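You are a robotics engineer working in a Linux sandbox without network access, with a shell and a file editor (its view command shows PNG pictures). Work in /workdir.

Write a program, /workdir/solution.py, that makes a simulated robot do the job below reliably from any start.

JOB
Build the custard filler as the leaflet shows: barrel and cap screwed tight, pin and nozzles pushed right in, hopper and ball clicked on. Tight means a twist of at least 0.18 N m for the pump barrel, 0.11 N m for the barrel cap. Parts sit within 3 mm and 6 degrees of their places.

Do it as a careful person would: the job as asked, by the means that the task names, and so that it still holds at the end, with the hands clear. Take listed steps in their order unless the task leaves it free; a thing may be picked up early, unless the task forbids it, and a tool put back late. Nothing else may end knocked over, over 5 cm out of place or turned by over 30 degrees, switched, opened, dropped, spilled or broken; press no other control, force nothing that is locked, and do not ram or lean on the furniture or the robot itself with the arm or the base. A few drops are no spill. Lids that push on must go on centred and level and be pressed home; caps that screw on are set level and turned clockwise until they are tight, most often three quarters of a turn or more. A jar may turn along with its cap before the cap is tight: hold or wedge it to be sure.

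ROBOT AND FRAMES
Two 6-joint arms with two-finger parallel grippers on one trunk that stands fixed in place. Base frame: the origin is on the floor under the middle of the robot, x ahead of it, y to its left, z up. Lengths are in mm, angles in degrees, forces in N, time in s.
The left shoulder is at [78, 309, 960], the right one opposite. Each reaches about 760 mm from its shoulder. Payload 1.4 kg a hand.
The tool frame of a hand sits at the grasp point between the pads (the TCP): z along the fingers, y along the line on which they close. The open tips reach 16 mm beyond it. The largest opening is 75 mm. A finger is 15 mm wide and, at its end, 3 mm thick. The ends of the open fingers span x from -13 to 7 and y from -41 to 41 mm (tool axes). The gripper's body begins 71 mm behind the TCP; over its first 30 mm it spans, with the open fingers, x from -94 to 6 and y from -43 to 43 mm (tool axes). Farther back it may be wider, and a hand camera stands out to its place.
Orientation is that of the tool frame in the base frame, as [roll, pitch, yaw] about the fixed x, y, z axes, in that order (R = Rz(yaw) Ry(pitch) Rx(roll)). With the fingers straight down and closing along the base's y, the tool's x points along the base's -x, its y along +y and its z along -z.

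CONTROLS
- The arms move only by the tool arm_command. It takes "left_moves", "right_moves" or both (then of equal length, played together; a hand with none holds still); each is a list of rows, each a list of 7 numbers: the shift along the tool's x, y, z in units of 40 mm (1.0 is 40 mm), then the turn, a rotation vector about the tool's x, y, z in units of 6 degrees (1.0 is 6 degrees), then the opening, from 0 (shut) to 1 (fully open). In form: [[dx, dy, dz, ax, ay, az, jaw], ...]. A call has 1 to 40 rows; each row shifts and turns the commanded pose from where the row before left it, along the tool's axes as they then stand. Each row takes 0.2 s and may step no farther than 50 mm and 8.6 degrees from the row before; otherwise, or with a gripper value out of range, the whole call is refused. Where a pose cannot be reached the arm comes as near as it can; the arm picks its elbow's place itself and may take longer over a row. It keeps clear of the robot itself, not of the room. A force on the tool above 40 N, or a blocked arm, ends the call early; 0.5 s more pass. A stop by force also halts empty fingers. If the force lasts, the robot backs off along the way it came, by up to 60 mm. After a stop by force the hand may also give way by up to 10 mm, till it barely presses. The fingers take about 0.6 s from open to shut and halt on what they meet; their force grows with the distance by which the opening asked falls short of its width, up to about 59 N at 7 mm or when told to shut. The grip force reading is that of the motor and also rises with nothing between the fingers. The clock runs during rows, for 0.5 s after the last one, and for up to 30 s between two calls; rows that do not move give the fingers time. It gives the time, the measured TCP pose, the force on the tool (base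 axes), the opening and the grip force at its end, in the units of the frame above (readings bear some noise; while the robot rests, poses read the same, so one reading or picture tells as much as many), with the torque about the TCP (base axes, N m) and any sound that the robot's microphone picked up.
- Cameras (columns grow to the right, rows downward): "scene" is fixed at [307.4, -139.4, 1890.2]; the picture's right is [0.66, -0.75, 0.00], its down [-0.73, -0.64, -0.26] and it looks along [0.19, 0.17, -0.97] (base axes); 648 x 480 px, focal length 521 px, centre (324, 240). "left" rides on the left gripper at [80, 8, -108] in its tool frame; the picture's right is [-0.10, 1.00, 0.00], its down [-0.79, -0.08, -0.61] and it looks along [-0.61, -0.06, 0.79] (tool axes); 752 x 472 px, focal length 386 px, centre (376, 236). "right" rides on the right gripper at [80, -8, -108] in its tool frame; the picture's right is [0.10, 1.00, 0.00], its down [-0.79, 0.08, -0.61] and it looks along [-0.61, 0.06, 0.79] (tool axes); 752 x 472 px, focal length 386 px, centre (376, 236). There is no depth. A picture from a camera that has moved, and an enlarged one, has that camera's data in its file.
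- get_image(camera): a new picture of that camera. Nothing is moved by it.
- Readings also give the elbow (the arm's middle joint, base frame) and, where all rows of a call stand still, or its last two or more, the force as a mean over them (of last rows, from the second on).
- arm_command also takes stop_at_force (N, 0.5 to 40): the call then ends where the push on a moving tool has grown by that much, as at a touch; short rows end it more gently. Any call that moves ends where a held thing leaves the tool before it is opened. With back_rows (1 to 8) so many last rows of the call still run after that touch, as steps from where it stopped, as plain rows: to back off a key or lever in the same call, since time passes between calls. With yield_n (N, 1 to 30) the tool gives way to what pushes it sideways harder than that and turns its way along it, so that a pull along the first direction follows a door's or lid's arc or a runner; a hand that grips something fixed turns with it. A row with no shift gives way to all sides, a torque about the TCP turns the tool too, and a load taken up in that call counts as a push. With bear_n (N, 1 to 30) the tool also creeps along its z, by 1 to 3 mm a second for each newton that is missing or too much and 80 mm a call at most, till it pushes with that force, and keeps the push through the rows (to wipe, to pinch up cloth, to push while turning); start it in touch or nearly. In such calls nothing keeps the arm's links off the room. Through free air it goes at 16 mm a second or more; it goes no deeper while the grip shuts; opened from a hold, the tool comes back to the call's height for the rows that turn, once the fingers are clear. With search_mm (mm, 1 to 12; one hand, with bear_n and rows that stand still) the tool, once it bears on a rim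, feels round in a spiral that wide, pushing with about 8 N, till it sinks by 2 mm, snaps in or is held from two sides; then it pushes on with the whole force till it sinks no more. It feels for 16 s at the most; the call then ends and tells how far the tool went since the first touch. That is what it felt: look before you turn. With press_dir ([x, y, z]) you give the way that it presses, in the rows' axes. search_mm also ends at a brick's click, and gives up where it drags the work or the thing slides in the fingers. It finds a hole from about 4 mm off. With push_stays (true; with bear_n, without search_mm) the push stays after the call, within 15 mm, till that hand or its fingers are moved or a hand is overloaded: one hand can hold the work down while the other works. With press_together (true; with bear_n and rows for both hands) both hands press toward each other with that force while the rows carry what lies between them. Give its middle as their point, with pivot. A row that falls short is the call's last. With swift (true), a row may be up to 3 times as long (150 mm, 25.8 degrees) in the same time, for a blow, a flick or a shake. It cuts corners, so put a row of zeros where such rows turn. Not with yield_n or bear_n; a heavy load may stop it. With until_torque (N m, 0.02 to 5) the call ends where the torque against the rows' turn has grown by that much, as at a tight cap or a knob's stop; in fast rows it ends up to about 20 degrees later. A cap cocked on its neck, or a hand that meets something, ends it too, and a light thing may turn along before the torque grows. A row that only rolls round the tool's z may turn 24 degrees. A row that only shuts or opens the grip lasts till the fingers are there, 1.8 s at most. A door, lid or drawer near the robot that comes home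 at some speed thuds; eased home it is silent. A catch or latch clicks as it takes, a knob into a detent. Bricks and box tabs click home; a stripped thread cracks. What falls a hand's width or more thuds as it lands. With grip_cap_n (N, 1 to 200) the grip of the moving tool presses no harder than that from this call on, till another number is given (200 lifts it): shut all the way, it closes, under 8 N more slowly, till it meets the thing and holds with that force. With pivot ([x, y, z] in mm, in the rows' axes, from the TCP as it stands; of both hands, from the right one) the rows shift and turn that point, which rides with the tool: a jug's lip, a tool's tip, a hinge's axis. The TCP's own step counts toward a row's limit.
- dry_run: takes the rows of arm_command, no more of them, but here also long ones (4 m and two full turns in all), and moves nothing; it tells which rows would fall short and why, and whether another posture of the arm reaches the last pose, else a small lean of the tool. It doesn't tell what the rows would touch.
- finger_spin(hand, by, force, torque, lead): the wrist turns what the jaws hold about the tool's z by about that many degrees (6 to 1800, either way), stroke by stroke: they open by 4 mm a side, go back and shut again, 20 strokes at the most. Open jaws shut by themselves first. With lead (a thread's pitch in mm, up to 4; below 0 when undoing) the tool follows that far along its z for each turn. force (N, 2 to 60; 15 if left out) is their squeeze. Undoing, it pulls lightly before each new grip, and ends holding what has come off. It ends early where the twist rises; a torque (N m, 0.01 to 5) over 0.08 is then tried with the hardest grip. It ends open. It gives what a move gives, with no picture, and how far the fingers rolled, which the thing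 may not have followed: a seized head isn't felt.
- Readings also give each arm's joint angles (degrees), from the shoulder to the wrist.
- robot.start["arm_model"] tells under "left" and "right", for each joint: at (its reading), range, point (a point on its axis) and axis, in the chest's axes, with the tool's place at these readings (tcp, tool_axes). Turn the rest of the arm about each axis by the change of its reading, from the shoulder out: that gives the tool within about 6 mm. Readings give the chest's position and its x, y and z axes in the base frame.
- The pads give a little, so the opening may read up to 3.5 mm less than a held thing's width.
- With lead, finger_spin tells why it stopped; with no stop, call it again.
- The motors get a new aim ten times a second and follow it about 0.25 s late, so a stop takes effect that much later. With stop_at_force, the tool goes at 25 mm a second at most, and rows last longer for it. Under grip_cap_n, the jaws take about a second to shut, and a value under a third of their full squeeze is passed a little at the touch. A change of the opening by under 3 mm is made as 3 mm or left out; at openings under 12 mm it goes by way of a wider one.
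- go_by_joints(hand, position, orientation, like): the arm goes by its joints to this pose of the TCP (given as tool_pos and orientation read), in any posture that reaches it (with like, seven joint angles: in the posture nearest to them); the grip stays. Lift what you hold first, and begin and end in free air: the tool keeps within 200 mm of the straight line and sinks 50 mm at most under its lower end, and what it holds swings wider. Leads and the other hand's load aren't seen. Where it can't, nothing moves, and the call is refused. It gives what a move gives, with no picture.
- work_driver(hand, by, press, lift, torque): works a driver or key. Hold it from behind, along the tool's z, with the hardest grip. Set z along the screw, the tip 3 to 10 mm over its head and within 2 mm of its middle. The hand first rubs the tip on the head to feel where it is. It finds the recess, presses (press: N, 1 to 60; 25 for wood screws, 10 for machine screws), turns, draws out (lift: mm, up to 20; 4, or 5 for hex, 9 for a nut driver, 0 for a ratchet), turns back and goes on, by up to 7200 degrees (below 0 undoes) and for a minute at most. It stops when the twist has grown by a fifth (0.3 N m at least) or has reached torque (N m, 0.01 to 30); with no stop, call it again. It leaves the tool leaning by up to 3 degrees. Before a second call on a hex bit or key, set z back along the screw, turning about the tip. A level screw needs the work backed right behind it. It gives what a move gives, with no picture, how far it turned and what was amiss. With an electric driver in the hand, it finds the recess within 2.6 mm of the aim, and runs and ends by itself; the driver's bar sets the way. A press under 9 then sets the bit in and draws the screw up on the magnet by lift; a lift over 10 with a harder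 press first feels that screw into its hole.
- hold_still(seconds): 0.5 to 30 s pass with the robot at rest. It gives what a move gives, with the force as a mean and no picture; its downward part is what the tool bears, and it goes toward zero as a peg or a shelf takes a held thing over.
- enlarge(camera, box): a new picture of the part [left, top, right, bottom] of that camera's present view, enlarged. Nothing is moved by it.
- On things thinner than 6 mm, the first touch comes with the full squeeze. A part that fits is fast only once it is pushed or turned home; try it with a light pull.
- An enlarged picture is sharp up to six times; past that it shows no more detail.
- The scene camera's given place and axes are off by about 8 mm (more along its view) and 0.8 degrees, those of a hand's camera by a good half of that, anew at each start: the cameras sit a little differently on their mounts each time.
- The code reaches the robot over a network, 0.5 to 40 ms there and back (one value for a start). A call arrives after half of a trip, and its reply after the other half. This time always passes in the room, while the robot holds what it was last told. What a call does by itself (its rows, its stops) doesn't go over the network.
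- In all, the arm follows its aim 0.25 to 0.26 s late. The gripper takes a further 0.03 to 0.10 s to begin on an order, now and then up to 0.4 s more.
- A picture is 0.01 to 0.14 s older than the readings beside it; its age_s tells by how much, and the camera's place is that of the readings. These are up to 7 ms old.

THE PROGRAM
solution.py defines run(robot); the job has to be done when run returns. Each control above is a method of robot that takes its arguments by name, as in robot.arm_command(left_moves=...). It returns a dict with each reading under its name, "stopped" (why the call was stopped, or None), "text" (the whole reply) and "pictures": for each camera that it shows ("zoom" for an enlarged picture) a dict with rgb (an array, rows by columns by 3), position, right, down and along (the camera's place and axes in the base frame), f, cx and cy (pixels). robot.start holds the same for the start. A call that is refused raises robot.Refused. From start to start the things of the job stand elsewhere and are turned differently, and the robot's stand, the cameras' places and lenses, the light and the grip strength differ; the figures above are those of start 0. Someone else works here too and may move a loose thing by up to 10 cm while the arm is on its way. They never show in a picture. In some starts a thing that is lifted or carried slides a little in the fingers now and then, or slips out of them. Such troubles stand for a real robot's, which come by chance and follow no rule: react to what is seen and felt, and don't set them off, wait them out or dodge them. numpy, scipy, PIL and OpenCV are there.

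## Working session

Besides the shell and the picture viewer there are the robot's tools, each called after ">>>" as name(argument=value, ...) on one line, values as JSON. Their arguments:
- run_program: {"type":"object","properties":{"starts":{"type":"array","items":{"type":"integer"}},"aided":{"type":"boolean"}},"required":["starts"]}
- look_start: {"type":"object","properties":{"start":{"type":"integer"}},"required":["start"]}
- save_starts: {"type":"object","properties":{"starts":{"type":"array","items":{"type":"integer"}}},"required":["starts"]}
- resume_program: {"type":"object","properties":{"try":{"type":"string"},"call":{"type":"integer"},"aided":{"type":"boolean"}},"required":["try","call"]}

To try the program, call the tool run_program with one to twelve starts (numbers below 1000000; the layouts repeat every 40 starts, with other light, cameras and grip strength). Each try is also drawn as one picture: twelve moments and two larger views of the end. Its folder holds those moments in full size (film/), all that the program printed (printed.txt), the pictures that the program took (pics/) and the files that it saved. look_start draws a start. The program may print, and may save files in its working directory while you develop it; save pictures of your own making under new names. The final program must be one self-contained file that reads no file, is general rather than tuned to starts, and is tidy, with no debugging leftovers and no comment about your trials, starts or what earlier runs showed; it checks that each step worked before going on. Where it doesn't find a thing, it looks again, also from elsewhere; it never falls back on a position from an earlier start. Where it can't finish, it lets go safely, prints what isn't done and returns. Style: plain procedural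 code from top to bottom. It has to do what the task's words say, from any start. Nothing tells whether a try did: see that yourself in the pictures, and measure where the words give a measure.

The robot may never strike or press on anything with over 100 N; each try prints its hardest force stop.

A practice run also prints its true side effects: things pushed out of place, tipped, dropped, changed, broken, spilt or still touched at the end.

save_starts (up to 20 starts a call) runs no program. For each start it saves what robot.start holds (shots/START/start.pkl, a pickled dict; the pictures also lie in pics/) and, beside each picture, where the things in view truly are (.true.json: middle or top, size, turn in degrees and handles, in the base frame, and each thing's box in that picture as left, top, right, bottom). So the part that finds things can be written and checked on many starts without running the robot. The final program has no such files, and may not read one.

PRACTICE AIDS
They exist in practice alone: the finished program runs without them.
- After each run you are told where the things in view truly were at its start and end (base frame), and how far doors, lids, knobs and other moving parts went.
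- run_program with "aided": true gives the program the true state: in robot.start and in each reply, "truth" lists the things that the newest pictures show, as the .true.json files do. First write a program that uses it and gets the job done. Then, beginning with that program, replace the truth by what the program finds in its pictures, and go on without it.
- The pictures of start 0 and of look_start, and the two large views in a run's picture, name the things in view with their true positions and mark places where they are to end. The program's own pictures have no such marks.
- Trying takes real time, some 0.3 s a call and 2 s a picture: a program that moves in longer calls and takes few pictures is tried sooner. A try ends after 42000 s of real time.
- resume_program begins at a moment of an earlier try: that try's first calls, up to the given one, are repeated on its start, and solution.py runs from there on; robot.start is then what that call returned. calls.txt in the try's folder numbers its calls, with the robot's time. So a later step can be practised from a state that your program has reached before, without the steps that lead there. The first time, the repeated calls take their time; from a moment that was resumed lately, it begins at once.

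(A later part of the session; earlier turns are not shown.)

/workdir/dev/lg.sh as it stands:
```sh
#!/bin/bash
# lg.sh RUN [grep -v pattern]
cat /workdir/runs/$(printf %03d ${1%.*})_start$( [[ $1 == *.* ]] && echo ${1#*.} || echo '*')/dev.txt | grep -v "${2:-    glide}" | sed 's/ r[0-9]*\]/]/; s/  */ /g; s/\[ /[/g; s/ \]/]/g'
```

>>> run_program(starts=[150,190,139,134])

```text
start 150: the program ran to its end; ended at 1512 s after 1112 calls; force stops 0; side effects: none; picture: runs/094_start150/film.png
truly, at the start (base frame, mm): filler body middle [338.0, 389.0, 855.0], turned -44.0 degrees; valve cone middle [102.0, 501.0, 764.0], turned -44.0 degrees; seal ring middle [-13.0, 613.0, 763.0], turned -44.0 degrees; valve cone middle [145.0, 459.0, 764.0], turned -44.0 degrees; seal ring middle [48.0, 553.0, 763.0], turned -44.0 degrees; return spring middle [511.0, 290.0, 767.0], turned -44.0 degrees; piston middle [186.0, 544.0, 788.0], turned -44.0 degrees; dose collar middle [561.0, 241.0, 759.0], turned -44.0 degrees; pump handle middle [699.0, 224.0, 776.0], turned -44.0 degrees; pivot pin middle [554.0, 112.0, 772.0], turned -44.0 degrees; drip catcher middle [592.0, 330.0, 761.0], turned -44.0 degrees; filling nozzle middle [448.0, 211.0, 772.0], turned -44.0 degrees; filling nozzle middle [498.0, 162.0, 772.0], turned -44.0 degrees; hopper top middle [249.0, 637.0, 767.0], turned -44.0 degrees; pump barrel middle [57.0, 670.0, 789.0], turned -44.0 degrees; barrel cap middle [122.0, 607.0, 761.0], turned -44.0 degrees
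truly, at the end (base frame, mm): filler body middle [339.0, 389.0, 855.0], turned -44.0 degrees; seal ring middle [418.0, 374.0, 818.0], turned -33.0 degrees; piston middle [419.0, 374.0, 900.0], turned -97.0 degrees; dose collar middle [419.0, 375.0, 912.0], turned -32.0 degrees; pump handle middle [410.0, 383.0, 953.0], turned -45.0 degrees; pivot pin middle [366.0, 421.0, 946.0], turned -46.0 degrees; drip catcher middle [592.0, 330.0, 761.0], turned -44.0 degrees; filling nozzle middle [448.0, 212.0, 772.0], turned -44.0 degrees; filling nozzle middle [498.0, 163.0, 772.0], turned -44.0 degrees; pump barrel middle [418.0, 374.0, 859.0], turned -37.0 degrees; barrel cap middle [418.0, 374.0, 896.0], turned -96.0 degrees; ball grip middle [480.0, 449.0, 767.0], turned -65.0 degrees; custard hopper middle [142.0, 742.0, 806.0], turned -44.0 degrees; filler board middle [358.0, 405.0, 756.0], turned -44.0 degrees
Stopped: the body is not to be seen from the seat of the ball.
Not done: ball, tray, nozzle 1, nozzle 2, hopper, lid.

start 190: the program ran to its end; ended at 1625 s after 988 calls; force stops 0; side effects: none; picture: runs/094_start190/film.png
truly, at the start (base frame, mm): filler body middle [338.0, 389.0, 855.0], turned -44.0 degrees; valve cone middle [102.0, 501.0, 764.0], turned -44.0 degrees; seal ring middle [-13.0, 613.0, 763.0], turned -44.0 degrees; valve cone middle [145.0, 459.0, 764.0], turned -44.0 degrees; seal ring middle [48.0, 553.0, 763.0], turned -44.0 degrees; return spring middle [511.0, 290.0, 767.0], turned -44.0 degrees; piston middle [186.0, 544.0, 788.0], turned -44.0 degrees; dose collar middle [561.0, 241.0, 759.0], turned -44.0 degrees; pump handle middle [699.0, 224.0, 776.0], turned -44.0 degrees; pivot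 pin middle [554.0, 112.0, 772.0], turned -44.0 degrees; drip catcher middle [592.0, 330.0, 761.0], turned -44.0 degrees; filling nozzle middle [448.0, 211.0, 772.0], turned -44.0 degrees; filling nozzle middle [498.0, 162.0, 772.0], turned -44.0 degrees; hopper top middle [249.0, 637.0, 767.0], turned -44.0 degrees; pump barrel middle [57.0, 670.0, 789.0], turned -44.0 degrees; barrel cap middle [122.0, 607.0, 761.0], turned -44.0 degrees
truly, at the end (base frame, mm): filler body middle [338.0, 389.0, 855.0], turned -44.0 degrees; seal ring middle [310.0, 479.0, 818.0], turned -50.0 degrees; seal ring middle [418.0, 374.0, 818.0], turned 179.0 degrees; return spring middle [419.0, 373.0, 849.0], turned -26.0 degrees; dose collar middle [418.0, 374.0, 912.0], turned -9.0 degrees; pump handle middle [410.0, 383.0, 953.0], turned -43.0 degrees; pivot pin middle [553.0, 113.0, 772.0], turned -44.0 degrees; drip catcher middle [592.0, 330.0, 761.0], turned -44.0 degrees; filling nozzle middle [448.0, 211.0, 772.0], turned -44.0 degrees; filling nozzle middle [498.0, 162.0, 772.0], turned -44.0 degrees; pump barrel middle [418.0, 374.0, 859.0], turned 107.0 degrees; barrel cap middle [418.0, 374.0, 896.0], turned -179.0 degrees; ball grip middle [614.0, 189.0, 767.0], turned -44.0 degrees; custard hopper middle [141.0, 742.0, 806.0], turned -44.0 degrees; filler board middle [357.0, 405.0, 756.0], turned -44.0 degrees
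Stopped: the pin is out of reach.
Not done: pin, ball, tray, nozzle 1, nozzle 2, hopper, lid.

start 139: the program ran to its end; ended at 1701 s after 1307 calls; force stops 0; side effects: none; picture: runs/094_start139/film.png
truly, at the start (base frame, mm): filler body middle [459.0, 80.0, 855.0], turned -89.0 degrees; valve cone middle [369.0, 326.0, 764.0], turned -89.0 degrees; seal ring middle [366.0, 486.0, 763.0], turned -89.0 degrees; valve cone middle [370.0, 266.0, 764.0], turned -89.0 degrees; seal ring middle [368.0, 401.0, 763.0], turned -89.0 degrees; return spring middle [513.0, -112.0, 767.0], turned -89.0 degrees; piston middle [460.0, 297.0, 788.0], turned -89.0 degrees; dose collar middle [514.0, -182.0, 759.0], turned -89.0 degrees; pump handle middle [602.0, -290.0, 776.0], turned -89.0 degrees; pivot pin middle [419.0, -269.0, 772.0], turned -89.0 degrees; drip catcher middle [599.0, -140.0, 761.0], turned -89.0 degrees; filling nozzle middle [413.0, -124.0, 772.0], turned -89.0 degrees; filling nozzle middle [415.0, -194.0, 772.0], turned -89.0 degrees; hopper top middle [569.0, 320.0, 767.0], turned -89.0 degrees; pump barrel middle [456.0, 477.0, 789.0], turned -89.0 degrees; barrel cap middle [458.0, 387.0, 761.0], turned -89.0 degrees
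truly, at the end (base frame, mm): filler body middle [462.0, 80.0, 855.0], turned -89.0 degrees; valve cone middle [508.0, 14.0, 834.0], turned -12.0 degrees; seal ring middle [505.0, 164.0, 818.0], turned -118.0 degrees; seal ring middle [509.0, 14.0, 818.0], turned -85.0 degrees; return spring middle [510.0, 14.0, 849.0], turned -63.0 degrees; piston middle [509.0, 13.0, 900.0], turned -107.0 degrees; dose collar middle [509.0, 13.0, 912.0], turned -128.0 degrees; pump handle middle [509.0, 25.0, 953.0], turned -89.0 degrees; pivot pin middle [504.0, 83.0, 945.0], turned -89.0 degrees; drip catcher middle [418.0, 22.0, 773.0], turned -88.0 degrees; filling nozzle middle [435.0, -3.0, 796.0], turned -89.0 degrees; filling nozzle middle [434.0, 47.0, 796.0], turned -89.0 degrees; hopper top middle [505.0, 164.0, 938.0], turned -125.0 degrees; pump barrel middle [509.0, 13.0, 859.0], turned -75.0 degrees; barrel cap middle [509.0, 13.0, 896.0], turned -105.0 degrees; ball grip middle [510.0, -35.0, 968.0], turned -65.0 degrees
The custard filler is built.

start 134: the program ran to its end; ended at 28 s after 12 calls; force stops 0; side effects: none; picture: runs/094_start134/film.png
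truly, at the start (base frame, mm): filler body middle [514.0, -51.0, 855.0], turned -89.0 degrees; valve cone middle [423.0, 194.0, 764.0], turned -89.0 degrees; seal ring middle [419.0, 354.0, 763.0], turned -89.0 degrees; valve cone middle [424.0, 134.0, 764.0], turned -89.0 degrees; seal ring middle [421.0, 269.0, 763.0], turned -89.0 degrees; return spring middle [569.0, -243.0, 767.0], turned -89.0 degrees; piston middle [514.0, 166.0, 788.0], turned -89.0 degrees; dose collar middle [570.0, -313.0, 759.0], turned -89.0 degrees; pump handle middle [658.0, -421.0, 776.0], turned -89.0 degrees; pivot pin middle [475.0, -400.0, 772.0], turned -89.0 degrees; drip catcher middle [654.0, -271.0, 761.0], turned -89.0 degrees; filling nozzle middle [469.0, -255.0, 772.0], turned -89.0 degrees; filling nozzle middle [471.0, -325.0, 772.0], turned -89.0 degrees; hopper top middle [623.0, 189.0, 767.0], turned -89.0 degrees; pump barrel middle [509.0, 346.0, 789.0], turned -89.0 degrees; barrel cap middle [511.0, 256.0, 761.0], turned -89.0 degrees
truly, at the end (base frame, mm): filler body middle [514.0, -51.0, 855.0], turned -89.0 degrees; valve cone middle [423.0, 194.0, 764.0], turned -89.0 degrees; seal ring middle [419.0, 354.0, 763.0], turned -89.0 degrees; valve cone middle [424.0, 134.0, 764.0], turned -89.0 degrees; seal ring middle [421.0, 269.0, 763.0], turned -89.0 degrees; return spring middle [569.0, -243.0, 767.0], turned -89.0 degrees; piston middle [514.0, 166.0, 788.0], turned -89.0 degrees; dose collar middle [570.0, -313.0, 759.0], turned -89.0 degrees; pump handle middle [658.0, -421.0, 776.0], turned -89.0 degrees; pivot pin middle [475.0, -400.0, 772.0], turned -89.0 degrees; drip catcher middle [654.0, -271.0, 761.0], turned -89.0 degrees; filling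 nozzle middle [469.0, -255.0, 772.0], turned -89.0 degrees; filling nozzle middle [471.0, -325.0, 772.0], turned -89.0 degrees; hopper top middle [623.0, 189.0, 767.0], turned -89.0 degrees; pump barrel middle [509.0, 346.0, 789.0], turned -89.0 degrees; barrel cap middle [511.0, 256.0, 761.0], turned -89.0 degrees
Stopped: the filler body is not to be seen.
Not done: ring 1, ring 2, cone 1, cone 2, barrel, spring, piston, cap, collar, handle, pin, ball, tray, nozzle 1, nozzle 2, hopper, lid.
```

```bash
cd /workdir/dev; cat ../runs/094_start134/dev.txt | cut -c1-200 | head -30; cat src/e_looking.py
```

```text
[4 2s r20]   find_body () 0.18 [ 750.3 -324.6  757.2    0.     0.    96. ]
[8 12s r35]   find_body () 0.19 [ 208.8 -647.2  788.5    0.     0.   112.9]
[12 22s r50]   find_body () 0.23 [ 646.3 -596.3  769.2    0.     0.   -63.3]
# ---------------------------------------------------------------- looking

BODY_MIDDLE = np.array([0, -20, 60.0])
BODY_INSIDE = filling(BODY, -99, 0, 100)
BOARD = box(-455, 475, -185, 140, -100, 0)


def camera_pose(picture):
    return pose(np.array([picture['right'], picture['down'], picture['along']]).T, picture['position'])


def snap(camera, points=None):
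    """A picture from a camera, or an enlarged one that takes in the given points."""
    if camera in arms and not arms[camera].get('rested'):
        come_to_rest(camera)
    if points is None:
        picture = controls.get_image(camera=camera)['pictures'][camera]
    else:
        whole = {**world['cameras'][camera], 'pose': eye_of(camera)}
        size = np.array([whole['cx'], whole['cy']])
        pixels = project(whole, points)
        half = size * np.clip((np.ptp(pixels, axis=0) / 2 / size).max(), 0.3, 0.95)
        middle = np.clip((pixels.min(0) + pixels.max(0)) / 2, half, 2 * size - half)
        window = [int(round(edge)) for edge in (*(middle - half), *(middle + half))]
        picture = controls.enlarge(camera=camera, box=window)['pictures']['zoom']
    picture = dict(picture, pose=eye_of(camera), hand=[])
    if camera in arms:
        picture['hand'] = placed(hand_shape(arms[camera]['gap']), tool_of(camera))
    return picture


def eye_of(camera):
    return tool_of(camera) @ arms[camera]['mount'] if camera in arms else camera_pose(world['cameras'][camera])


def corners(middle, radius):
    return middle + radius * np.vstack([np.eye(3), -np.eye(3)])


def viewpoint(hand, target, away, tilt, swing=0, roll=0):
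    """A free pose from which the hand's camera sees a point past the fingers, at about that distance and tilt."""
    heading = heading_of(target[:2] - [60, 300 * SIDE[hand]]) + swing
    for more, less in sorted(itertools.product((0, 40, 80, -40, 130, -80, 190, 260, -120), (0, 15, 30, 45)),
                             key=lambda change: max(change[0], -2 * change[0]) + 7 * change[1]):
        facing = pointing(heading, tilt - less) @ turn(Z, roll)
        eye = shift(target) @ facing @ shift((away + more) * np.array([0.45, 0, -0.89]))
        tool = eye @ shift(-arms[hand]['mount'][:3, 3])
        joints = joints_for(hand, tool)
        if (room_in_joints(joints) > 8 and clearance(hand, [joints], 75, things())[0] > 35
                and not hidden(STAND, target[None], eye[:3, 3], -20)[0]):
            return tool
    return None


def find_body():
    """Seeks the body all over the scene camera's picture, by its edges."""
    picture = snap('scene')
    places = np.array([[x, y, 750.0] for x in range(150, 800, 9) for y in range(-650, 650, 9)])
    places = places[in_view(picture, places, [])]
    tiles, candidates = np.unique(places[:, :2] // 330, axis=0, return_inverse=True)[1], []
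    for tile in (places[tiles == k] for k in range(tiles.max() + 1)):
        for yaw in range(0, 360, 8):
            at = shift(tile.mean(0)) @ turn(Z, yaw)
            points, _, normals = visible_edges(picture, placed(BODY[:6], at), [], 9)
            if len(points) > 40:
                pixels = project(picture, tile[:, None] + (points - at[:3, 3]))
                scores = edge_score(picture, pixels, normals, 2) / len(points)
                candidates.append((scores.max(), shift(tile[scores.argmax()]) @ turn(Z, yaw)))
    fits = [fit([picture], BODY, at, at, [6, 6, 12, 0.5, 0.5, 3])
            for _, at in sorted(candidates, key=lambda candidate: -candidate[0])[:10]]
    at = max(fits, key=lambda result: result[1])[0]
    close = snap('scene', corners(carried(at, BODY_MIDDLE), 170))
    at, quality = fit([close], BODY, at, at, [4, 4, 12, 0.6, 0.6, 1.5])
    return shift(at[:3, 3]) @ turn(Z, heading_of(at[:, 0])), quality


def calibrate_camera(hand, pictures):
    """Finds where the camera sits on the hand, from the open fingers in its pictures."""
    arm = arms[hand]
    lines = [(np.array(edge[k:k + 2]) + [0, arm['gap'] / 2, 0]) * [1, side, 1]
             for side in (1, -1) for edge in FINGER_EDGES for k in range(len(edge) - 1)]
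    shape = [dict(frame=np.eye(4), lines=lines, middle=np.zeros(3), radius=0, opaque=False)]
    pictures = [dict(picture, pose=arm['mount'], hand=[]) for picture in pictures]
    error, quality = fit(pictures, shape, np.eye(4), arm['mount'], [4, 4, 4, 0.4, 0.4, 0.4])
    if quality > 0.35:
        arm['mount'] = inverse(error) @ arm['mount']


def calibrate_joints(views, first_guess):
    """Finds the offsets of the joint readings and the body's pose that explain the hand cameras' views of it."""
    def misfit(numbers):
        body, errors = first_guess @ shift(numbers[12:15]) @ turn(Z, numbers[15]), []
        for hand, joints, seen in views:
            eye = links(hand, joints + numbers[:12].reshape(2, 6)[list(SIDE).index(hand)])[-1] @ arms[hand]['mount']
            error = untwist(inverse(body @ shift(BODY_MIDDLE)) @ eye @ seen @ shift(BODY_MIDDLE))
            errors.extend(error * [1, 1, 1, 5, 5, 5])
        return np.r_[errors, numbers / ([1.5] * 12 + [15, 15, 15, 1.5])]

    numbers = least_squares(misfit, np.zeros(16), loss='soft_l1', f_scale=2).x
    arms['left']['offsets'], arms['right']['offsets'] = numbers[:6], numbers[6:12]
    world['body'] = world['board'] = first_guess @ shift(numbers[12:15]) @ turn(Z, numbers[15])


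def nearer_hand(point):
    return min(SIDE, key=lambda hand: length(point[:2] - [60, 300 * SIDE[hand]]))


def mind_unseen():
    """Keeps the arms as high over the board as the tallest part whose place is not known."""
    known = {**world['loose'], **world['fitted']}
    height = max(np.ptp(kind(name)['edges'][:, 2]) for name in SEATS if name not in known)
    world['unseen'] = placed([box(-500, 520, -200, 150, 0, height + 5)], world['board'])


def look_at(target, *view):
    """A list with an enlarged picture of a point from the nearer hand, or an empty one if that has no such view."""
    hand = nearer_hand(target)
    tool = viewpoint(hand, target, *view)
    if tool is None or arms[hand]['held']:
        return []
    if arms[hand]['jaw'] < 75:
        open_jaw(hand, 75)
    travel(hand, tool)
    return [dict(snap(hand, corners(target, 75)), wood=wood_colour(snap(hand)))]


def calibrate(hand, views, first_guess):
    """Looks at the body and the board from several sides, to correct the hand's camera and joint readings."""
    pictures, known = [], 0
    for x, *view in ((0, 400, 15), (0, 270, 45, 0, -20), (0, 290, 35, 30), (0, 290, 35, -30, 15), (0, 380, 45),
                     (0, 450, 55, 0, 20), (0, 450, 40, -20), (-220, 380, 10), (-370, 340, 20, 15), (-340, 340, 20, -20),
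                     (220, 380, 10), (370, 340, 20, -15), (340, 340, 20, 20)):
        target = carried(world['body'], BODY_MIDDLE if x == 0 else [x, 10, 20])
        tool = viewpoint(hand, target, *view) if (known < 4 if x == 0 else nearer_hand(target) == hand) else None
        if tool is None:
            continue
        travel(hand, tool)
        settle(hand, tool)
        pictures.append(dict(snap(hand), joints=arms[hand]['joints']))
        if in_view(pictures[-1], carried(world['body'], BODY_INSIDE), []).mean() < 0.4:
            continue
        seen, middle = world['body'], world['body'] @ shift(BODY_MIDDLE)
        for spread in ([6, 6, 6, 1, 1, 1] if known else [16, 16, 16, 2.5, 2.5, 2.5], [3, 3, 3, 0.7, 0.7, 0.7]):
            seen, quality = fit(pictures[-1:], BODY, seen, middle, spread)
        if quality > 0.45:
            known += 1
            views.append((hand, arms[hand]['joints'], inverse(pictures[-1]['pose']) @ seen))
            calibrate_joints(views, first_guess)
    if not views:
        raise Trouble('the %s camera does not find the body' % hand)
    calibrate_camera(hand, pictures)
    calibrate_joints(views, first_guess)
    return pictures


def wood_colour(picture):
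    wood = carried(world['board'], np.mgrid[-440:450:12, -170:120:12, 0:1].reshape(3, -1).T)
    wood = wood[in_view(picture, wood, things() + STAND)]
    return np.median(colours(picture, wood), 0) if len(wood) >= 10 else None


def likeness(picture, part):
    """A copy of the picture whose colours tell how much each pixel has the colour of a part."""
    colours(picture, Z)
    off = (picture['colours'] - picture['wood'] - part['colour']) / (0.3 * np.abs(part['colour']) + [0.07, 0.05, 0.45])
    return dict(picture, colours=np.exp(-0.5 * (off ** 2).sum(2)))


def contrast(like, part, at, places=np.zeros(3)):
    """How much more a part's colour shows inside its outline than around it, with its pose shifted to each place."""
    return sum(sign * colours(like, places[..., None, :] + carried(at, part[key])).mean(-1)
               for sign, key in ((1, 'inside'), (-1, 'around')))


def peg_shows(pictures, at):
    """How well the handle's peg and hole are found. Only they tell which way round it lies."""
    bar, *rest = kind('handle')['shape']
    return fit(pictures, rest, at, at, [0.7] * 3 + [0] * 3, placed([bar], at))[1]


def confirm(views, name, at, slope):
    """Fits a loose part in the views that show it best. Gives its pose, and how well its edges and colour agree."""
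    part, others, worths = kind(name), things([name]) + STAND, []
    shares = [in_view(picture, carried(at, part['skin']), others).mean() for picture, _ in views]
    order = np.argsort([length(picture['pose'][:3, 3] - at[:3, 3]) for picture, _ in views])
    for picture, like in [views[k] for k in order if shares[k] > max(0.4, max(shares) - 0.15 - slope)][:3]:
        wide = 4 + 0.15 * length(part['skin'] - part['middle']).max() * (not worths)
        spin = 0 if part['axis'] is Z and at[2, 2] > 0.9 else wide / 2 + slope
        spread = [wide, wide, 1.5 + slope / 4, slope, slope, spin]
        frame, sides, results = shift(carried(at, part['middle'])) @ turn(Z, heading_of(at[:, 0])), [0], []
        if name == 'handle':  # its long edges are all alike, so it is tried from side to side
            sides = (0, -7, 7, -14, 14)[:3 if worths else 5]
            spread = [wide, 2, 1.5 + slope / 4, slope, slope / 3, 1 + slope / 2]
        for side in sides:
            found, worth = fit([picture], part['shape'], shift(side * frame[:3, 1]) @ at, frame, spread, others)
            worth += 0.4 * (peg_shows([picture], found) - 0.3) if name == 'handle' else 0
            results.append((worth + 0.5 * contrast(like, part, found), found))
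        worth, found = max(results, key=lambda result: result[0])
        at, worths = found if worth > max(worths, default=0) else at, sorted(worths + [worth])[-2:]
    apart = distance(others, carried(at, part['skin'])).min() > -1 - slope / 2
    return at, apart * (sum(worths) + 0.1) / (len(worths) + 0.25)


def views_of(pictures, name):
    return [(picture, likeness(picture, kind(name))) for picture in pictures if picture['wood'] is not None]


def search(pictures, name, fallen):
    """Seeks a part in pictures. Gives a pose, and how well it fits.

    A part that stands on the board as it was laid out is sought by its colour. One that may have fallen is sought in
    every lie, on the table and on the body too, and by its edges as well.
    """
    part, others, views = kind(name), things([name]) + STAND, views_of(pictures, name)
    step = 90 if not fallen else 6 if name == 'handle' else 15
    facings = np.array([world['board'] @ turn(Z, yaw) @ lie for lie in part['lies'][:None if fallen else 1]
                        for yaw in range(0, 360, 360 if part['axis'] is Z and lie[2, 2] > 0.9 else step)])
    middles = facings[:, :3] @ [*part['middle'], 1]
    facings = shift(-middles * [1, 1, 0] - world['board'][2, 3] * Z) @ facings
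    places = np.mgrid[-560:580:4, -290:200:4, 0:1].reshape(3, -1).T
    inland = -distance([BOARD], places - 50 * Z)
    places = carried(world['board'], places - np.outer(12 * (inland < 0), Z))[(inland > 15) | fallen]
    for level, rise in ((6, 11.6), (30, 50)):  # on the body's plate and block
        places[distance(placed(BODY[:2], world['body']), places + level * Z) < 0, 2] += rise * fallen
    up = (middles[:, 2].min() - world['board'][2, 3]) * Z
    places = places[distance(others, places + up) > (2 if fallen else 8)]
    scores, counts = np.zeros((len(facings), len(places))), np.full(len(places), 0.3)
    for picture, like in views:
        seen = in_view(picture, places + up, others)
        counts += seen
        if not fallen:
            seen &= colours(dict(like, colours=cv2.dilate(like['colours'], np.ones((25, 25)))), places + up) > 0.4
        for facing, row in zip(facings, scores if seen.any() else ()):
            row[seen] += contrast(like, part, facing, places[seen])
            if fallen:
                centre = np.median(places[seen], 0)
                shape = placed(part['shape'], shift(centre) @ facing)
                points, _, normals = visible_edges(dict(picture, hand=[]), shape, [], 12)
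                pixels = project(picture, places[seen, None] + (points - centre))
                row[seen] += 1.5 * edge_score(picture, pixels, normals, 6) / (len(points) + 5)
    results = []
    for k in peaks(places, scores.max(0) / counts, 20, 3 if fallen else 6):
        near = np.flatnonzero(length(places - places[k]) < 13)
        for way in peaks(facings[:, :3, :3].reshape(-1, 9), scores[:, near].max(1), 0.6, 4 if fallen else 2):
            at = shift(places[near[(scores[way] / counts)[near].argmax()]]) @ facings[way]
            results.append(confirm(views, name, at, 8 * fallen))
    return max(results, key=lambda result: max(result[1], 0.5), default=(None, 0))  # of poor fits, the likeliest place


def find_again(name, near, doubted=None):
    """Seeks a part in close pictures of spot after spot, the nearest first. Two views have to agree on it.

    A doubted pose only stands if the part is found nowhere else.
    """
    world['loose'].pop(name, None)
    mind_unseen()
    spots = carried(world['board'], np.mgrid[-495:530:113, -230:131:90, 10:11].reshape(3, -1).T)
    spots = np.vstack([[*near[:2], spots[0, 2]], spots])
    ways, best = ((250, 15, 0), (250, 35, 25), (250, 35, -25)), (doubted, 0.5)
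    for count, (spot, k) in enumerate(sorted(itertools.product(spots, range(3)),
                                             key=lambda look: length(look[0] - spots[0]) + 140 * look[1])[:70]):
        pictures = look_at(spot, *ways[k])
        at, worth = search(pictures, name, True)
        middle = near if at is None else carried(at, kind(name)['middle'])
        if worth > best[1] and (doubted is None or length(middle - near) > 25):
            other_ways = ways[k - 1], ways[k - 2], (300, 22, 12), (300, 22, -12)
            more = next(filter(None, (look_at(middle, *way) for way in other_ways)), [])
            results = [confirm(views_of(pictures + more, name), name, guess, 8)
                       for guess in (at, search(more, name, True)[0])
                       if guess is not None and length(carried(guess, kind(name)['middle']) - middle) < 25]
            best = max([best] + [(at, worth * (1 if more else 0.85)) for at, worth in results],
                       key=lambda result: result[1])
            log('  candidate', name, count, round(worth, 2), [round(result[1], 2) for result in results])  #dev
        if best[1] > max(0.59 if kind(name)['opaque'] else 0.51, 0.66 - 0.015 * count):
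            break
    world['unseen'] = []
    if best[0] is None:
        raise Trouble('the %s is not to be found' % name)
    world['loose'][name] = best[0]


def get_ready():
    """Finds the body, calibrates both arms on it, and finds the parts."""
    world.update(cameras=controls.start['pictures'], loose={}, fitted={}, unseen=[], cradles=[], snaps=0, clicked=set())
    for hand in SIDE:
        arms[hand] = dict(offsets=np.zeros(6), lag=np.array([FRICTION_LAG] * 2), jaw=75, held=None, home=True, stays=[])
    note(controls.start)
    for hand, arm in arms.items():
        arm['mount'] = inverse(tool_of(hand)) @ camera_pose(world['cameras'][hand])
    for swing in (0, -50, 45):
        for hand in SIDE:
            set_aim(hand, HOME + [swing, 0, 0, 0, 0, 0])
        at, quality = find_body()
        if quality > 0.42:
            break
    else:
        raise Trouble('the filler body is not to be seen')
    for hand in SIDE if swing else ():
        set_aim(hand, HOME)
    world.update(body=at, board=at, body_in_scene=at, body_lost=False)
    mind_unseen()
    views = []
    pictures = {hand: calibrate(hand, views, at) for hand in SIDE}
    for hand, arm in arms.items():
        for picture in pictures[hand]:
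            tool = links(hand, picture['joints'] + arm['offsets'])[-1]
            picture.update(pose=tool @ arm['mount'], hand=placed(hand_shape(75), tool))
            picture['wood'] = wood_colour(picture)
    doubtful = {}
    for name in sorted(SEATS, key=lambda name: list(KIT).index(name.split()[0])):  # the plainest first
        found, worth = search(pictures['left'] + pictures['right'], name, False)
        (world['loose'] if worth > 0.63 else doubtful)[name] = world['board'] if found is None else found
    for name, guess in doubtful.items():
        find_again(name, carried(guess, kind(name)['middle']))
    world['cradles'] = things(['body'] + [name for name in SEATS if not kind(name)['rest']])
    world['unseen'] = []
```

View /workdir/runs/094_start134/film.png

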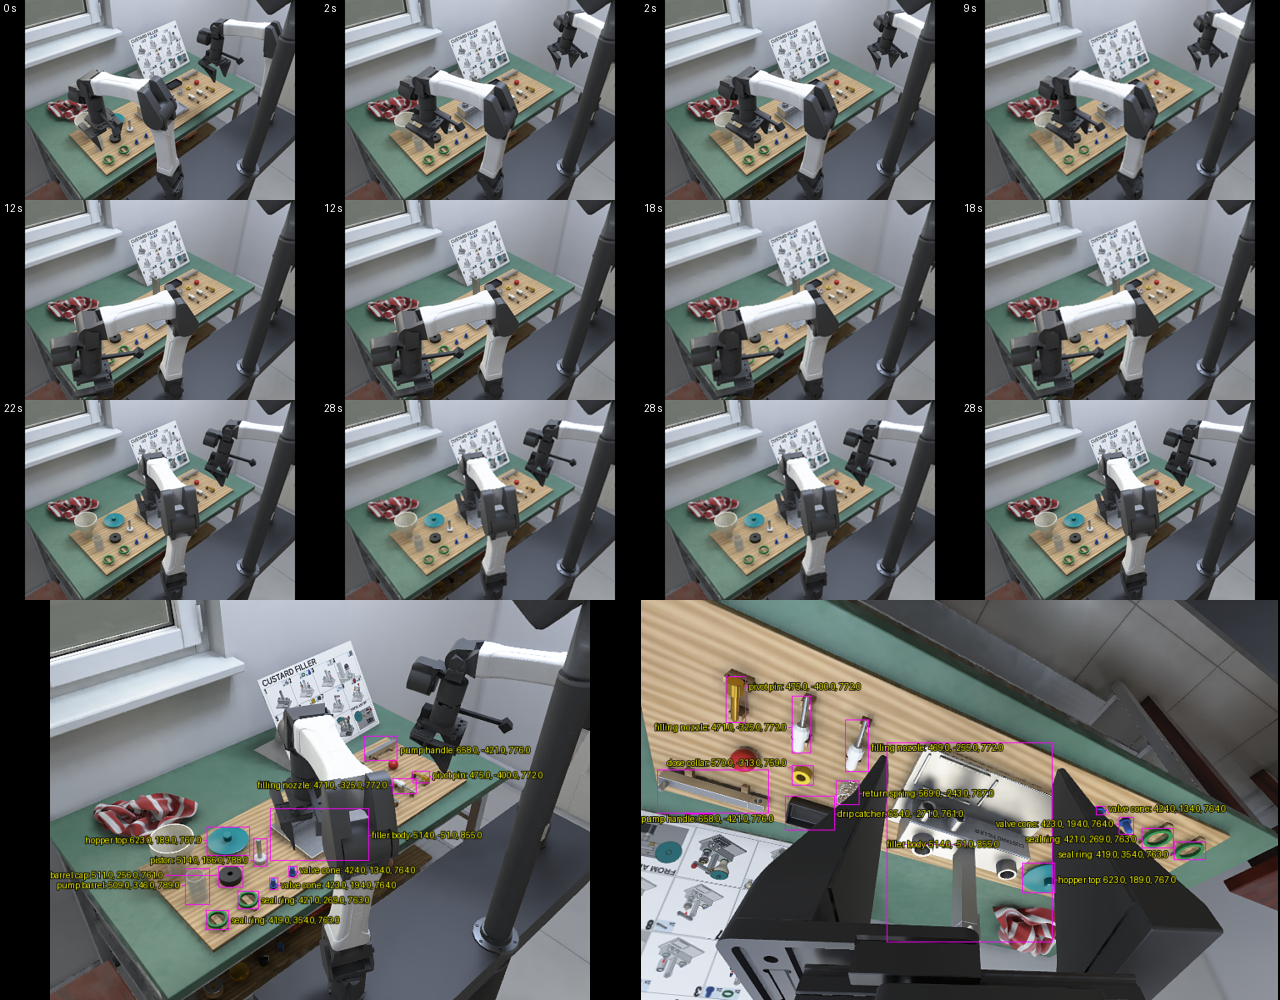

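```bash
cd /workdir/dev; ls ../runs/094_start134/pics ../runs/094_start134/my; cat ../runs/094_start134/calls.txt | cut -c1-150; cat src/c_vision.py; cat st.py
```

```text
../runs/094_start134/my:
11.png
12.png
3.png
4.png
7.png
8.png

../runs/094_start134/pics:
000_left.json
000_left.png
000_right.json
000_right.png
000_scene.json
000_scene.png
003_scene.json
003_scene.png
004_zoom.json
004_zoom.png
008_scene.json
008_scene.png
009_zoom.json
009_zoom.png
013_scene.json
013_scene.png
014_zoom.json
014_zoom.png
1 0.9 s go_by_joints
2 2.0 s go_by_joints
3 2.0 s get_image
4 8.7 s enlarge
5 10.2 s go_by_joints
6 11.6 s go_by_joints
7 11.6 s get_image
8 17.8 s enlarge
9 19.9 s go_by_joints
10 21.7 s go_by_joints
11 21.7 s get_image
12 27.7 s enlarge
# ---------------------------------------------------------------- fitting shapes to pictures
# A picture carries its camera's pose in the base frame, and the shape of the hand that hides some of it.

def project(picture, points):
    local = carried(inverse(picture['pose']), points)
    scale = picture['f'] / np.maximum(local[..., 2:], 1e-3)
    return local[..., :2] * scale + [picture['cx'] - 0.5, picture['cy'] - 0.5]


def in_view(picture, points, blockers):
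    pixels, eye = project(picture, points), picture['pose'][:3, 3]
    seen = ((pixels > 3) & (pixels < np.array(picture['rgb'].shape[1::-1]) - 4)).all(1)
    seen[seen] = ~hidden(picture['hand'], points[seen], eye, -1.2)
    seen[seen] = ~hidden(blockers, points[seen], eye, 0.25)
    return seen


def visible_edges(picture, shape, blockers, spacing):
    """Points on the shape's edges that the picture should show, their pixels and the edges' normals there."""
    eye = picture['pose'][:3, 3]
    away = length(carried(shape[0]['frame'], shape[0]['middle']) - eye)
    points, directions = outline(shape, eye, spacing * max(away, 80) / picture['f'])
    seen = in_view(picture, points, shape + blockers)
    pixels = project(picture, points[seen])
    along = project(picture, points[seen] + 0.1 * directions[seen]) - pixels
    return points[seen], pixels, along[:, ::-1] * [-1, 1] / (length(along)[:, None] + 1e-9)


def gradients(picture):
    if 'gradients' not in picture:
        smooth = cv2.GaussianBlur(np.sqrt(picture['rgb'].astype('f4') + 20) * 24, (0, 0), 0.9)
        picture['gradients'] = [cv2.Sobel(smooth, cv2.CV_32F, k, 1 - k, scale=1 / 8) for k in (1, 0)]
        picture['grain'] = max(1.0, 2.5 * float(np.median(length(picture['gradients'][0][::4, ::4]))))
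    return picture['gradients']


def edge_maps(picture, blur):
    """How much each pixel looks like an edge, for eight directions of its normal. Kept in bytes, as hundredths."""
    if 'maps' not in picture:
        gx, gy = gradients(picture)
        xx, xy, yy = (cv2.GaussianBlur(np.einsum('ijk,ijk->ij', a, b), (0, 0), 0.7)
                      for a, b in ((gx, gx), (gx, gy), (gy, gy)))
        across = [np.sqrt(np.maximum(0, cos * cos * xx + 2 * cos * sin * xy + sin * sin * yy))
                  for angle in np.arange(8) * np.pi / 8 for cos, sin in [np.float32([np.cos(angle), np.sin(angle)])]]
        picture['maps'] = {0: [np.int8(100 * np.maximum(0, across[k] - 1.5 * across[k - 4])
                                       / (across[k] + 2 * picture['grain'])) for k in range(8)]}
    maps = picture['maps']
    if blur not in maps:
        peaked = [cv2.GaussianBlur(m, (0, 0), blur) - cv2.blur(m, (int(8 * blur + 9) | 1,) * 2)
                  for m in np.float32(maps[0])]
        maps[blur] = np.int8(np.rint(blur * np.array(peaked)).clip(-127, 127))
    return maps[blur]


def edge_score(picture, pixels, normals, blur):
    """How well edge points lie on the picture's edges; the points run along the last axis but one."""
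    maps = edge_maps(picture, blur)
    way = np.rint(np.arctan2(normals[..., 1], normals[..., 0]) * 8 / np.pi).astype(int) % 8
    at = np.rint(pixels.clip(0, np.array(maps.shape[:0:-1]) - 1)).astype(int)
    return maps[way, at[..., 1], at[..., 0]].sum(-1) / 100


def match(picture, pixels, normals, sigma):
    """For each edge point: how far along its normal the picture's edge lies, and how sure that is (0 to 1)."""
    gx, gy = gradients(picture)
    steps = np.arange(-int(3 * sigma + 2.5), int(3 * sigma + 2.5) + 1)
    nx, ny, along, across = normals[:, :1], normals[:, 1:], 0, 0
    for side in (-1.5, 0, 1.5):
        x, y = np.float32(pixels[:, :1] + steps * nx + side * ny), np.float32(pixels[:, 1:] + steps * ny - side * nx)
        a, b = cv2.remap(gx, x, y, cv2.INTER_CUBIC), cv2.remap(gy, x, y, cv2.INTER_CUBIC)
        across = across + (a * nx[..., None] + b * ny[..., None]) / 3
        along = along + (a * ny[..., None] - b * nx[..., None]) / 3
    before, here, after = (length(across)[:, k:len(steps) - 2 + k] for k in range(3))
    peak = (here > before) & (here >= after)
    offset = steps[1:-1] + np.where(peak, 0.5 * (before - after) / np.minimum(before - 2 * here + after, -1e-6), 0)
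    strength = np.maximum(0, here - 1.5 * length(along)[:, 1:-1]) ** 2 / (here ** 2 + (1.5 * picture['grain']) ** 2)
    weight = peak * strength * np.sqrt(here / (here.max(1)[:, None] + 1e-6)) * np.exp(-0.5 * (offset / sigma) ** 2)
    total = weight.sum(1)
    return (weight * offset).sum(1) / (total + 1e-9), total / (total + 0.15)


def fit(pictures, shape, guess, frame, spread, blockers=()):
    """Moves a shape from a guessed pose until its edges lie on those of the pictures.

    spread tells how far off the guess may be: shifts along the axes of frame, then turns about them.
    Gives the pose and the share of its edges that were found.
    """
    spread = np.array(spread, float)

    def moved(x):
        return frame @ twist(x * spread) @ inverse(frame)

    def linearise(x, spacing):
        views, now = [], moved(x)
        nudges = [moved(x + 0.01 * unit) @ inverse(now) for unit in np.eye(6)]
        for picture in pictures:
            points, pixels, normals = visible_edges(picture, placed(shape, now @ guess), list(blockers), spacing)
            if len(points):
                slopes = np.stack([project(picture, carried(nudge, points)) - pixels for nudge in nudges], 2) / 0.01
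                views.append((picture, pixels, normals, slopes))
        return views

    rng, x = np.random.default_rng(0), np.zeros(6)
    views = linearise(x, 5)
    total = sum(len(view[1]) for view in views)
    if total < 10:
        return guess, 0.0
    metric = sum(np.einsum('iak,ial->kl', view[3], view[3]) for view in views) / total
    size = np.sqrt(np.trace(metric))
    views = [(picture, *(array[keep] for array in arrays)) for picture, *arrays in views
             for keep in [rng.random(len(arrays[0])) < 300 / total]]

    def best(trials, blur, count):
        score = sum(edge_score(picture, pixels + (trials @ slopes.reshape(-1, 6).T).reshape(len(trials), -1, 2),
                               normals, blur) for picture, pixels, normals, slopes in views)
        return trials[np.argsort(0.0015 * (trials ** 2).sum(1) - score / min(total, 300))[:count]]

    trials = rng.normal(size=(int(np.clip(120 * size, 500, 4000)), 6)) * 1.3 * (spread > 0)
    for blur in [b for b in (6, 3, 3, 1.5, 1.5, 1.5) if b <= max(1.5, size / 2.5)]:
        trials = best(trials, blur, 25)
        scatter = np.linalg.cholesky(np.linalg.inv(metric * 6 / blur ** 2 + 3 * np.eye(6)))
        trials = np.vstack([trials, np.repeat(trials, 20, 0) + rng.normal(size=(500, 6)) @ scatter.T * (spread > 0)])
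    x, quality = best(trials, 1.5, 1)[0], 0.0
    for sigma in (2.5, 1.5, 1.0, 1.0):
        stiffness, pull, weights = np.eye(6), -x, []
        for picture, pixels, normals, slopes in linearise(x, 5):
            offset, weight = match(picture, pixels, normals, sigma)
            rows = np.einsum('ia,iak->ik', normals, slopes)
            stiffness = stiffness + 0.4 * rows.T @ (rows * weight[:, None])
            pull = pull + 0.4 * rows.T @ (weight * offset)
            weights.extend(weight)
        x, quality = x + np.linalg.solve(stiffness, pull), sum(weights) / (len(weights) + 5)
    return twist(untwist(moved(x) @ guess)), quality


def peaks(places, scores, apart, count):
    """The indices of the best places that lie some way apart."""
    found, scores = [], scores.copy()
    while len(found) < count and scores.max(initial=0) > 0:
        found.append(scores.argmax())
        scores[length(places - places[found[-1]]) < apart] = 0
    return found


def colours(picture, points):
    """The logarithms of red / green, blue / green and brightness where the picture shows the points."""
    if 'colours' not in picture:
        red, green, blue = np.log(cv2.GaussianBlur(picture['rgb'].astype('f4'), (0, 0), 1.2) + 12).transpose(2, 0, 1)
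        picture['colours'] = np.dstack([red - green, blue - green, green])
    at = np.rint(project(picture, points).clip(0, np.array(picture['rgb'].shape[1::-1]) - 1)).astype(int)
    return picture['colours'][at[..., 1], at[..., 0]]


"""load(run,call): put a saved state into main for offline tests"""
import pickle,numpy as np, main as m, dv
def load(run,call):
    w,a=pickle.load(open(dv.rundir(run)+'/state_%d.pkl'%call,'rb')); m.world.update(at_work=True); m.world.update(w); m.arms.update(a); m.log=print
```

```bash
cd /workdir/dev; ./lg.sh 94.150 cat | grep -v "fit \|runup\|trim\|glide\|search" | awk -F'[][ ]' '$2>=780' | cut -c1-190 | head -120
```

```text
[782 1049s] dip 0.0 [0.2 0.4 26. -2. 2. -0.3]
[785 1050s] look collar [-0.2 0.9 26.3 -1.8 2. -0.3] [0.2 0.7 -0.4] verr 
[785 1050s] STATE entered collar
[786 1052s] feed 11.9 [1.2 0.6 12.9 0.2 -0.2 -0.2] [1.9 0.5 -0.2]
[787 1053s] feed 2 [0.5 0.3 0.8 0.1 -0.1 -0.1] [-0.7 -0.3 0.6]
[793 1056s] look collar [0. 0. 0.] 
[793 1056s] SEATED collar 0.68 [-0.1 0.8 -0.3 -0.1 0.1 -0.] verr 
[793 1056s] STATE collar
[793 1056s] rescue handle 0 0.52 [np.int64(0), np.int64(57)] [0. 100. 7.7 0. 0. 0.]
[803 1072s] pick miss [-0.8 2. -2.8 -0.4 -0.4 0.2]
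[805 1074s] gap 15.3 for 8 [-0.3 1.7 -2.4 -0.3 -0.4 0.1]
[808 1076s] pinch handle [-3.7 -0.5 3.6]
[813 1086s] grasp handle left tilt 26 2.56 True
[825 1105s] pick miss [-0.5 0.1 0.4 -0. -0.1 0.]
[827 1107s] gap 6.8 for 8 [-0.8 -0. 0.3 -0. -0.1 -0.]
[830 1109s] pinch handle [-0.5 1.8 -0.3]
[834 1114s] look handle [22.4 -41.6 59.2 1. -0.8 0.2] verr 
[840 1120s] look handle [0.8 -0.4 27.8 9.3 -0.2 0.3] verr 
[844 1125s] dip 0.0 [3.4 0.9 18.7 8.2 0.8 0.]
[845 1127s] wipe [2.4 -2.5 16.6 11.4 -0.2 -0.]
[846 1130s] straight [3.6 -1.8 9.6 0.8 0.1 -0.1]
[849 1131s] look handle [4.3 -1.2 10.5 1.8 0.2 -0.3] verr 
[849 1131s] STATE entered handle
[850 1133s] feed -1 [1. -0.2 -0.2 0.4 0.3 -0.] [1.5 -1.7 3.8]
[853 1134s] look handle [1.1 -0.7 1. 0.7 0.7 0.3] verr 
[853 1134s] centre [-1.1 0.7 -1.]
[859 1138s] look handle 
[859 1138s] SEATED handle 0.71 [1.3 -0.7 0.4 0.4 0.4 0.3] verr 
[859 1138s] STATE handle
[859 1138s] grasp pin left tilt 22 1.01 True
[869 1151s] pick miss [-0.2 0.2 -0.5 0.1 0.2 0.1]
[871 1153s] gap 16.6 for 17.5 [-0.4 -0.5 -0.2 0.2 0.1 0.1]
[874 1155s] pinch pin [-0.1 -1.4 0.3]
[878 1162s] look pin [-1.5 -105.7 23.4 1.3 0.3 -0.4] verr 
[885 1168s] look pin [-0. -53.6 0.3 -0.3 0.4 -0.9] verr 
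[886 1171s] dip 0.0 [-0.1 -37. -0.5 -0.4 0.3 -0.5]
[889 1172s] look pin [0.7 -37.2 -0.5 -0.6 0.3 -0.5] verr 
[889 1172s] STATE entered pin
[893 1186s] holding 10.37536708697371 [5.8 -2.1 4.9 0.5 0.2 -0.1] [-1.5 -2.7 16.7]
[894 1190s] rock [0.6 -35.9 0.2 -0.4 0.2 -0.4]
[897 1191s] look pin [-0.4 -37.1 0.8 0.4 0.4 -0.4] verr 
[897 1191s] PUSH 4 [-0.4 -37.1 0.8 0.4 0.4 -0.4] [-2.88 -2.77 0.46] 23
[898 1196s] rock [-0.2 -30.3 1. 1.2 0.2 0.]
[901 1197s] look pin [-0.4 -31.2 0.8 1.1 0.1 -0.] verr 
[901 1197s] PUSH 8 [-0.4 -31.2 0.8 1.1 0.1 -0.] [-6.28 -4.34 -2.19] 27
[902 1202s] rock [-0.5 -24.8 0.8 1. 0.4 -0.1]
[905 1203s] look pin [0.1 -24.3 0.7 0.2 0.4 -0.1] verr 
[905 1203s] PUSH 8 [0.1 -24.3 0.7 0.2 0.4 -0.1] [-5.97 -4.94 -2.34] 27
[906 1208s] rock [-0.1 -19.1 0.5 0.8 0.2 -0.]
[909 1209s] look pin [-0.3 -19.5 0.7 0.8 0.2 -0.1] verr 
[909 1209s] PUSH 8 [-0.3 -19.5 0.7 0.8 0.2 -0.1] [-6.44 -4.36 -1.88] 26
[910 1214s] rock [-0.5 -13.6 0.9 1.1 0.2 0.]
[913 1215s] look pin [-0.1 -13.5 0.9 0.8 0.1 0.1] verr 
[913 1215s] PUSH 8 [-0.1 -13.5 0.9 0.8 0.1 0.1] [-6.19 -4.14 -1.53] 26
[926 1237s] look pin 
[932 1242s] look pin 
[934 1245s] pick miss [1.7 0.7 1.5 -0.3 0.5 0.1]
[936 1246s] gap 16.5 for 17.5 [1.6 0.7 1.6 -0.3 0.5 0.2]
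[940 1259s] holding 10.481750812011622 [6.9 0.4 3.3 0.2 0.5 -0.2] [-1.2 -0.5 16.6]
[941 1264s] rock [-0.3 -13.8 0.1 -0.3 0.4 -0.3]
[944 1265s] look pin [-0.9 -14. -1.1 4.1 0.3 -0.3] verr 
[944 1265s] PUSH 4 [-0.9 -14. -1.1 4.1 0.3 -0.3] [-3.89 -3.24 0.34] 25
[945 1270s] rock [-2.1 -5.8 0.9 1. 0.6 0.2]
[948 1271s] look pin [-0.7 -5.5 0.2 0.3 0.4 -0.1] verr 
[948 1271s] PUSH 8 [-0.7 -5.5 0.2 0.3 0.4 -0.1] [-5.04 -3.85 -0.68] 29
[949 1276s] rock [-1.1 0.2 -0.2 0.6 0.3 0.1]
[952 1277s] look pin [-0.8 0. 0. 0.4 0.3 0.] verr 
[952 1277s] PUSH 8 [-0.8 0. 0. 0.4 0.3 0.] [-5.68 -5.83 -1.08] 27
[953 1282s] rock [-1.2 0.3 -0.1 -0.6 0.4 -0.2]
[956 1283s] look pin [-1.1 0.3 -0.3 -0.4 0.3 -0.5] verr 
[956 1283s] PUSH 8 [-1.1 0.3 -0.3 -0.4 0.3 -0.5] [-8.38 -6.4 -0.47] 25
[967 1302s] look pin 
[967 1302s] SEATED pin 0.49 [-0.6 -0. -0. -0.3 -0. -1.1] verr 
[967 1302s] STATE pin
[967 1302s] grasp ball left tilt 42 3.21 True
[977 1319s] pick miss [-0.6 -0.5 -0.5 -0.3 0.1 -0.1]
[979 1320s] gap 30.6 for 32 [-0.9 -0.3 -0.5 -0.3 0.1 -0.]
[982 1323s] pinch ball [0.2 5. -0.4]
[986 1330s] TROUBLE the body is not to be seen from the seat of the ball 
[986 1330s] STATE trouble
[993 1336s] find_body () 0.28 [354.4 257.6 -49.9 0. 0. 179.8]
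[997 1344s] TROUBLE the body is not to be seen from the seat of the ball 
[997 1344s] STATE trouble
[1009 1366s] find_body () 0.28 [353.6 231.5 4.8 0. 0. 179.]
[1009 1366s] grasp ball left tilt 22 3.2 True
[1019 1385s] pick miss [-1. -0.2 -0.3 0.1 -0.1 0.3]
[1021 1386s] gap 30.5 for 32 [-1.2 0.1 -0.6 0.1 -0.1 0.3]
[1024 1389s] pinch ball [0.4 6.1 -2.]
[1029 1394s] grasp ball left tilt 22 1.81 True
[1040 1405s] pick miss [0.9 0.9 -1.3 -0.2 0.1 -0.3]
[1042 1406s] gap 30.6 for 32 [0.6 1. -1.8 -0.2 0.1 -0.3]
[1045 1409s] pinch ball [0.3 3.7 -2.3]
[1050 1415s] TROUBLE the body is not to be seen from the seat of the ball 
[1050 1415s] STATE trouble
[1057 1422s] find_body () 0.28 [353.5 228.8 10.3 0. 0. 178.9]
[1061 1429s] TROUBLE the body is not to be seen from the seat of the ball 
[1061 1429s] STATE trouble
[1073 1450s] find_body () 0.28 [353.8 232.1 3.6 0. 0. 179.1]
[1073 1450s] grasp ball left tilt 22 3.22 True
[1083 1468s] pick miss [-0.3 -1.1 -0.7 -0. 0.1 0.2]
[1085 1471s] gap 30.5 for 32 [0.3 -3.1 -1.1 0.1 0.2 0.]
[1088 1473s] pinch ball [0.4 4.5 -2.4]
[1092 1479s] TROUBLE the body is not to be seen from the seat of the ball 
[1092 1479s] STATE trouble
[1099 1486s] find_body () 0.28 [353.7 229.3 9.2 0. 0. 179.]
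[1103 1493s] TROUBLE the body is not to be seen from the seat of the ball 
[1103 1493s] STATE trouble
```

```bash
cd /workdir/dev; ./lg.sh 94.190 cat | grep -v "fit \|runup\|trim\|glide\|search" | awk -F'[][ ]' '$2>=880' | cut -c1-190 | head -50
```

```text
[887 1158s] pick miss [0.1 0.4 0.1 0. -0. -0.]
[889 1160s] gap 6.7 for 8 [-0.7 -0. 0.1 0.1 -0.2 -0.]
[892 1162s] pinch handle [0.1 1. 0.1]
[896 1167s] look handle [19.1 -45. 55.7 -0.7 -0.1 0.1] verr 
[902 1172s] look handle [1.6 0.7 26.9 9.3 0.2 -0.1] verr 
[904 1175s] dip 0.0 [4.2 1.3 18.1 8. 0.9 -0.6]
[905 1177s] wipe [2.6 -4. 15.2 10.5 0.1 0.3]
[906 1180s] straight [3.8 -2.6 9.9 0.1 -0.2 -0.3]
[909 1181s] look handle [4.6 -0.5 9.2 0.4 -0.5 -1.2] verr 
[909 1181s] STATE entered handle
[910 1182s] feed -1 [0.4 0.5 -0.5 0.3 -0.1 0.2] [0.6 -1.8 1.]
[913 1183s] look handle [-0.3 -0.4 0.1 0.2 0.1 1.] verr 
[913 1183s] centre [0.3 0.4 -0.1]
[919 1188s] look handle 
[919 1188s] SEATED handle 0.75 [0.2 -0.6 0.1 0.2 0.4 1.] verr 
[919 1188s] STATE handle
[928 1231s] candidate pin 0 0.73 [np.float64(0.73), np.float64(0.73)]
[928 1231s] TROUBLE the pin is out of reach 
[928 1231s] STATE trouble
[940 1303s] candidate pin 0 0.75 [np.float64(0.73), np.float64(0.73)]
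[940 1303s] TROUBLE the pin is out of reach 
[940 1303s] STATE trouble
[951 1375s] candidate pin 0 0.74 [np.float64(0.74), np.float64(0.73)]
[951 1375s] TROUBLE the pin is out of reach 
[951 1375s] STATE trouble
[962 1446s] candidate pin 0 0.74 [np.float64(0.73), np.float64(0.73)]
[962 1446s] TROUBLE the pin is out of reach 
[962 1446s] STATE trouble
[973 1517s] candidate pin 0 0.75 [np.float64(0.74), np.float64(0.74)]
[973 1517s] TROUBLE the pin is out of reach 
[973 1517s] STATE trouble
[984 1588s] candidate pin 0 0.73 [np.float64(0.73), np.float64(0.73)]
[984 1588s] TROUBLE the pin is out of reach 
[984 1588s] STATE trouble
```

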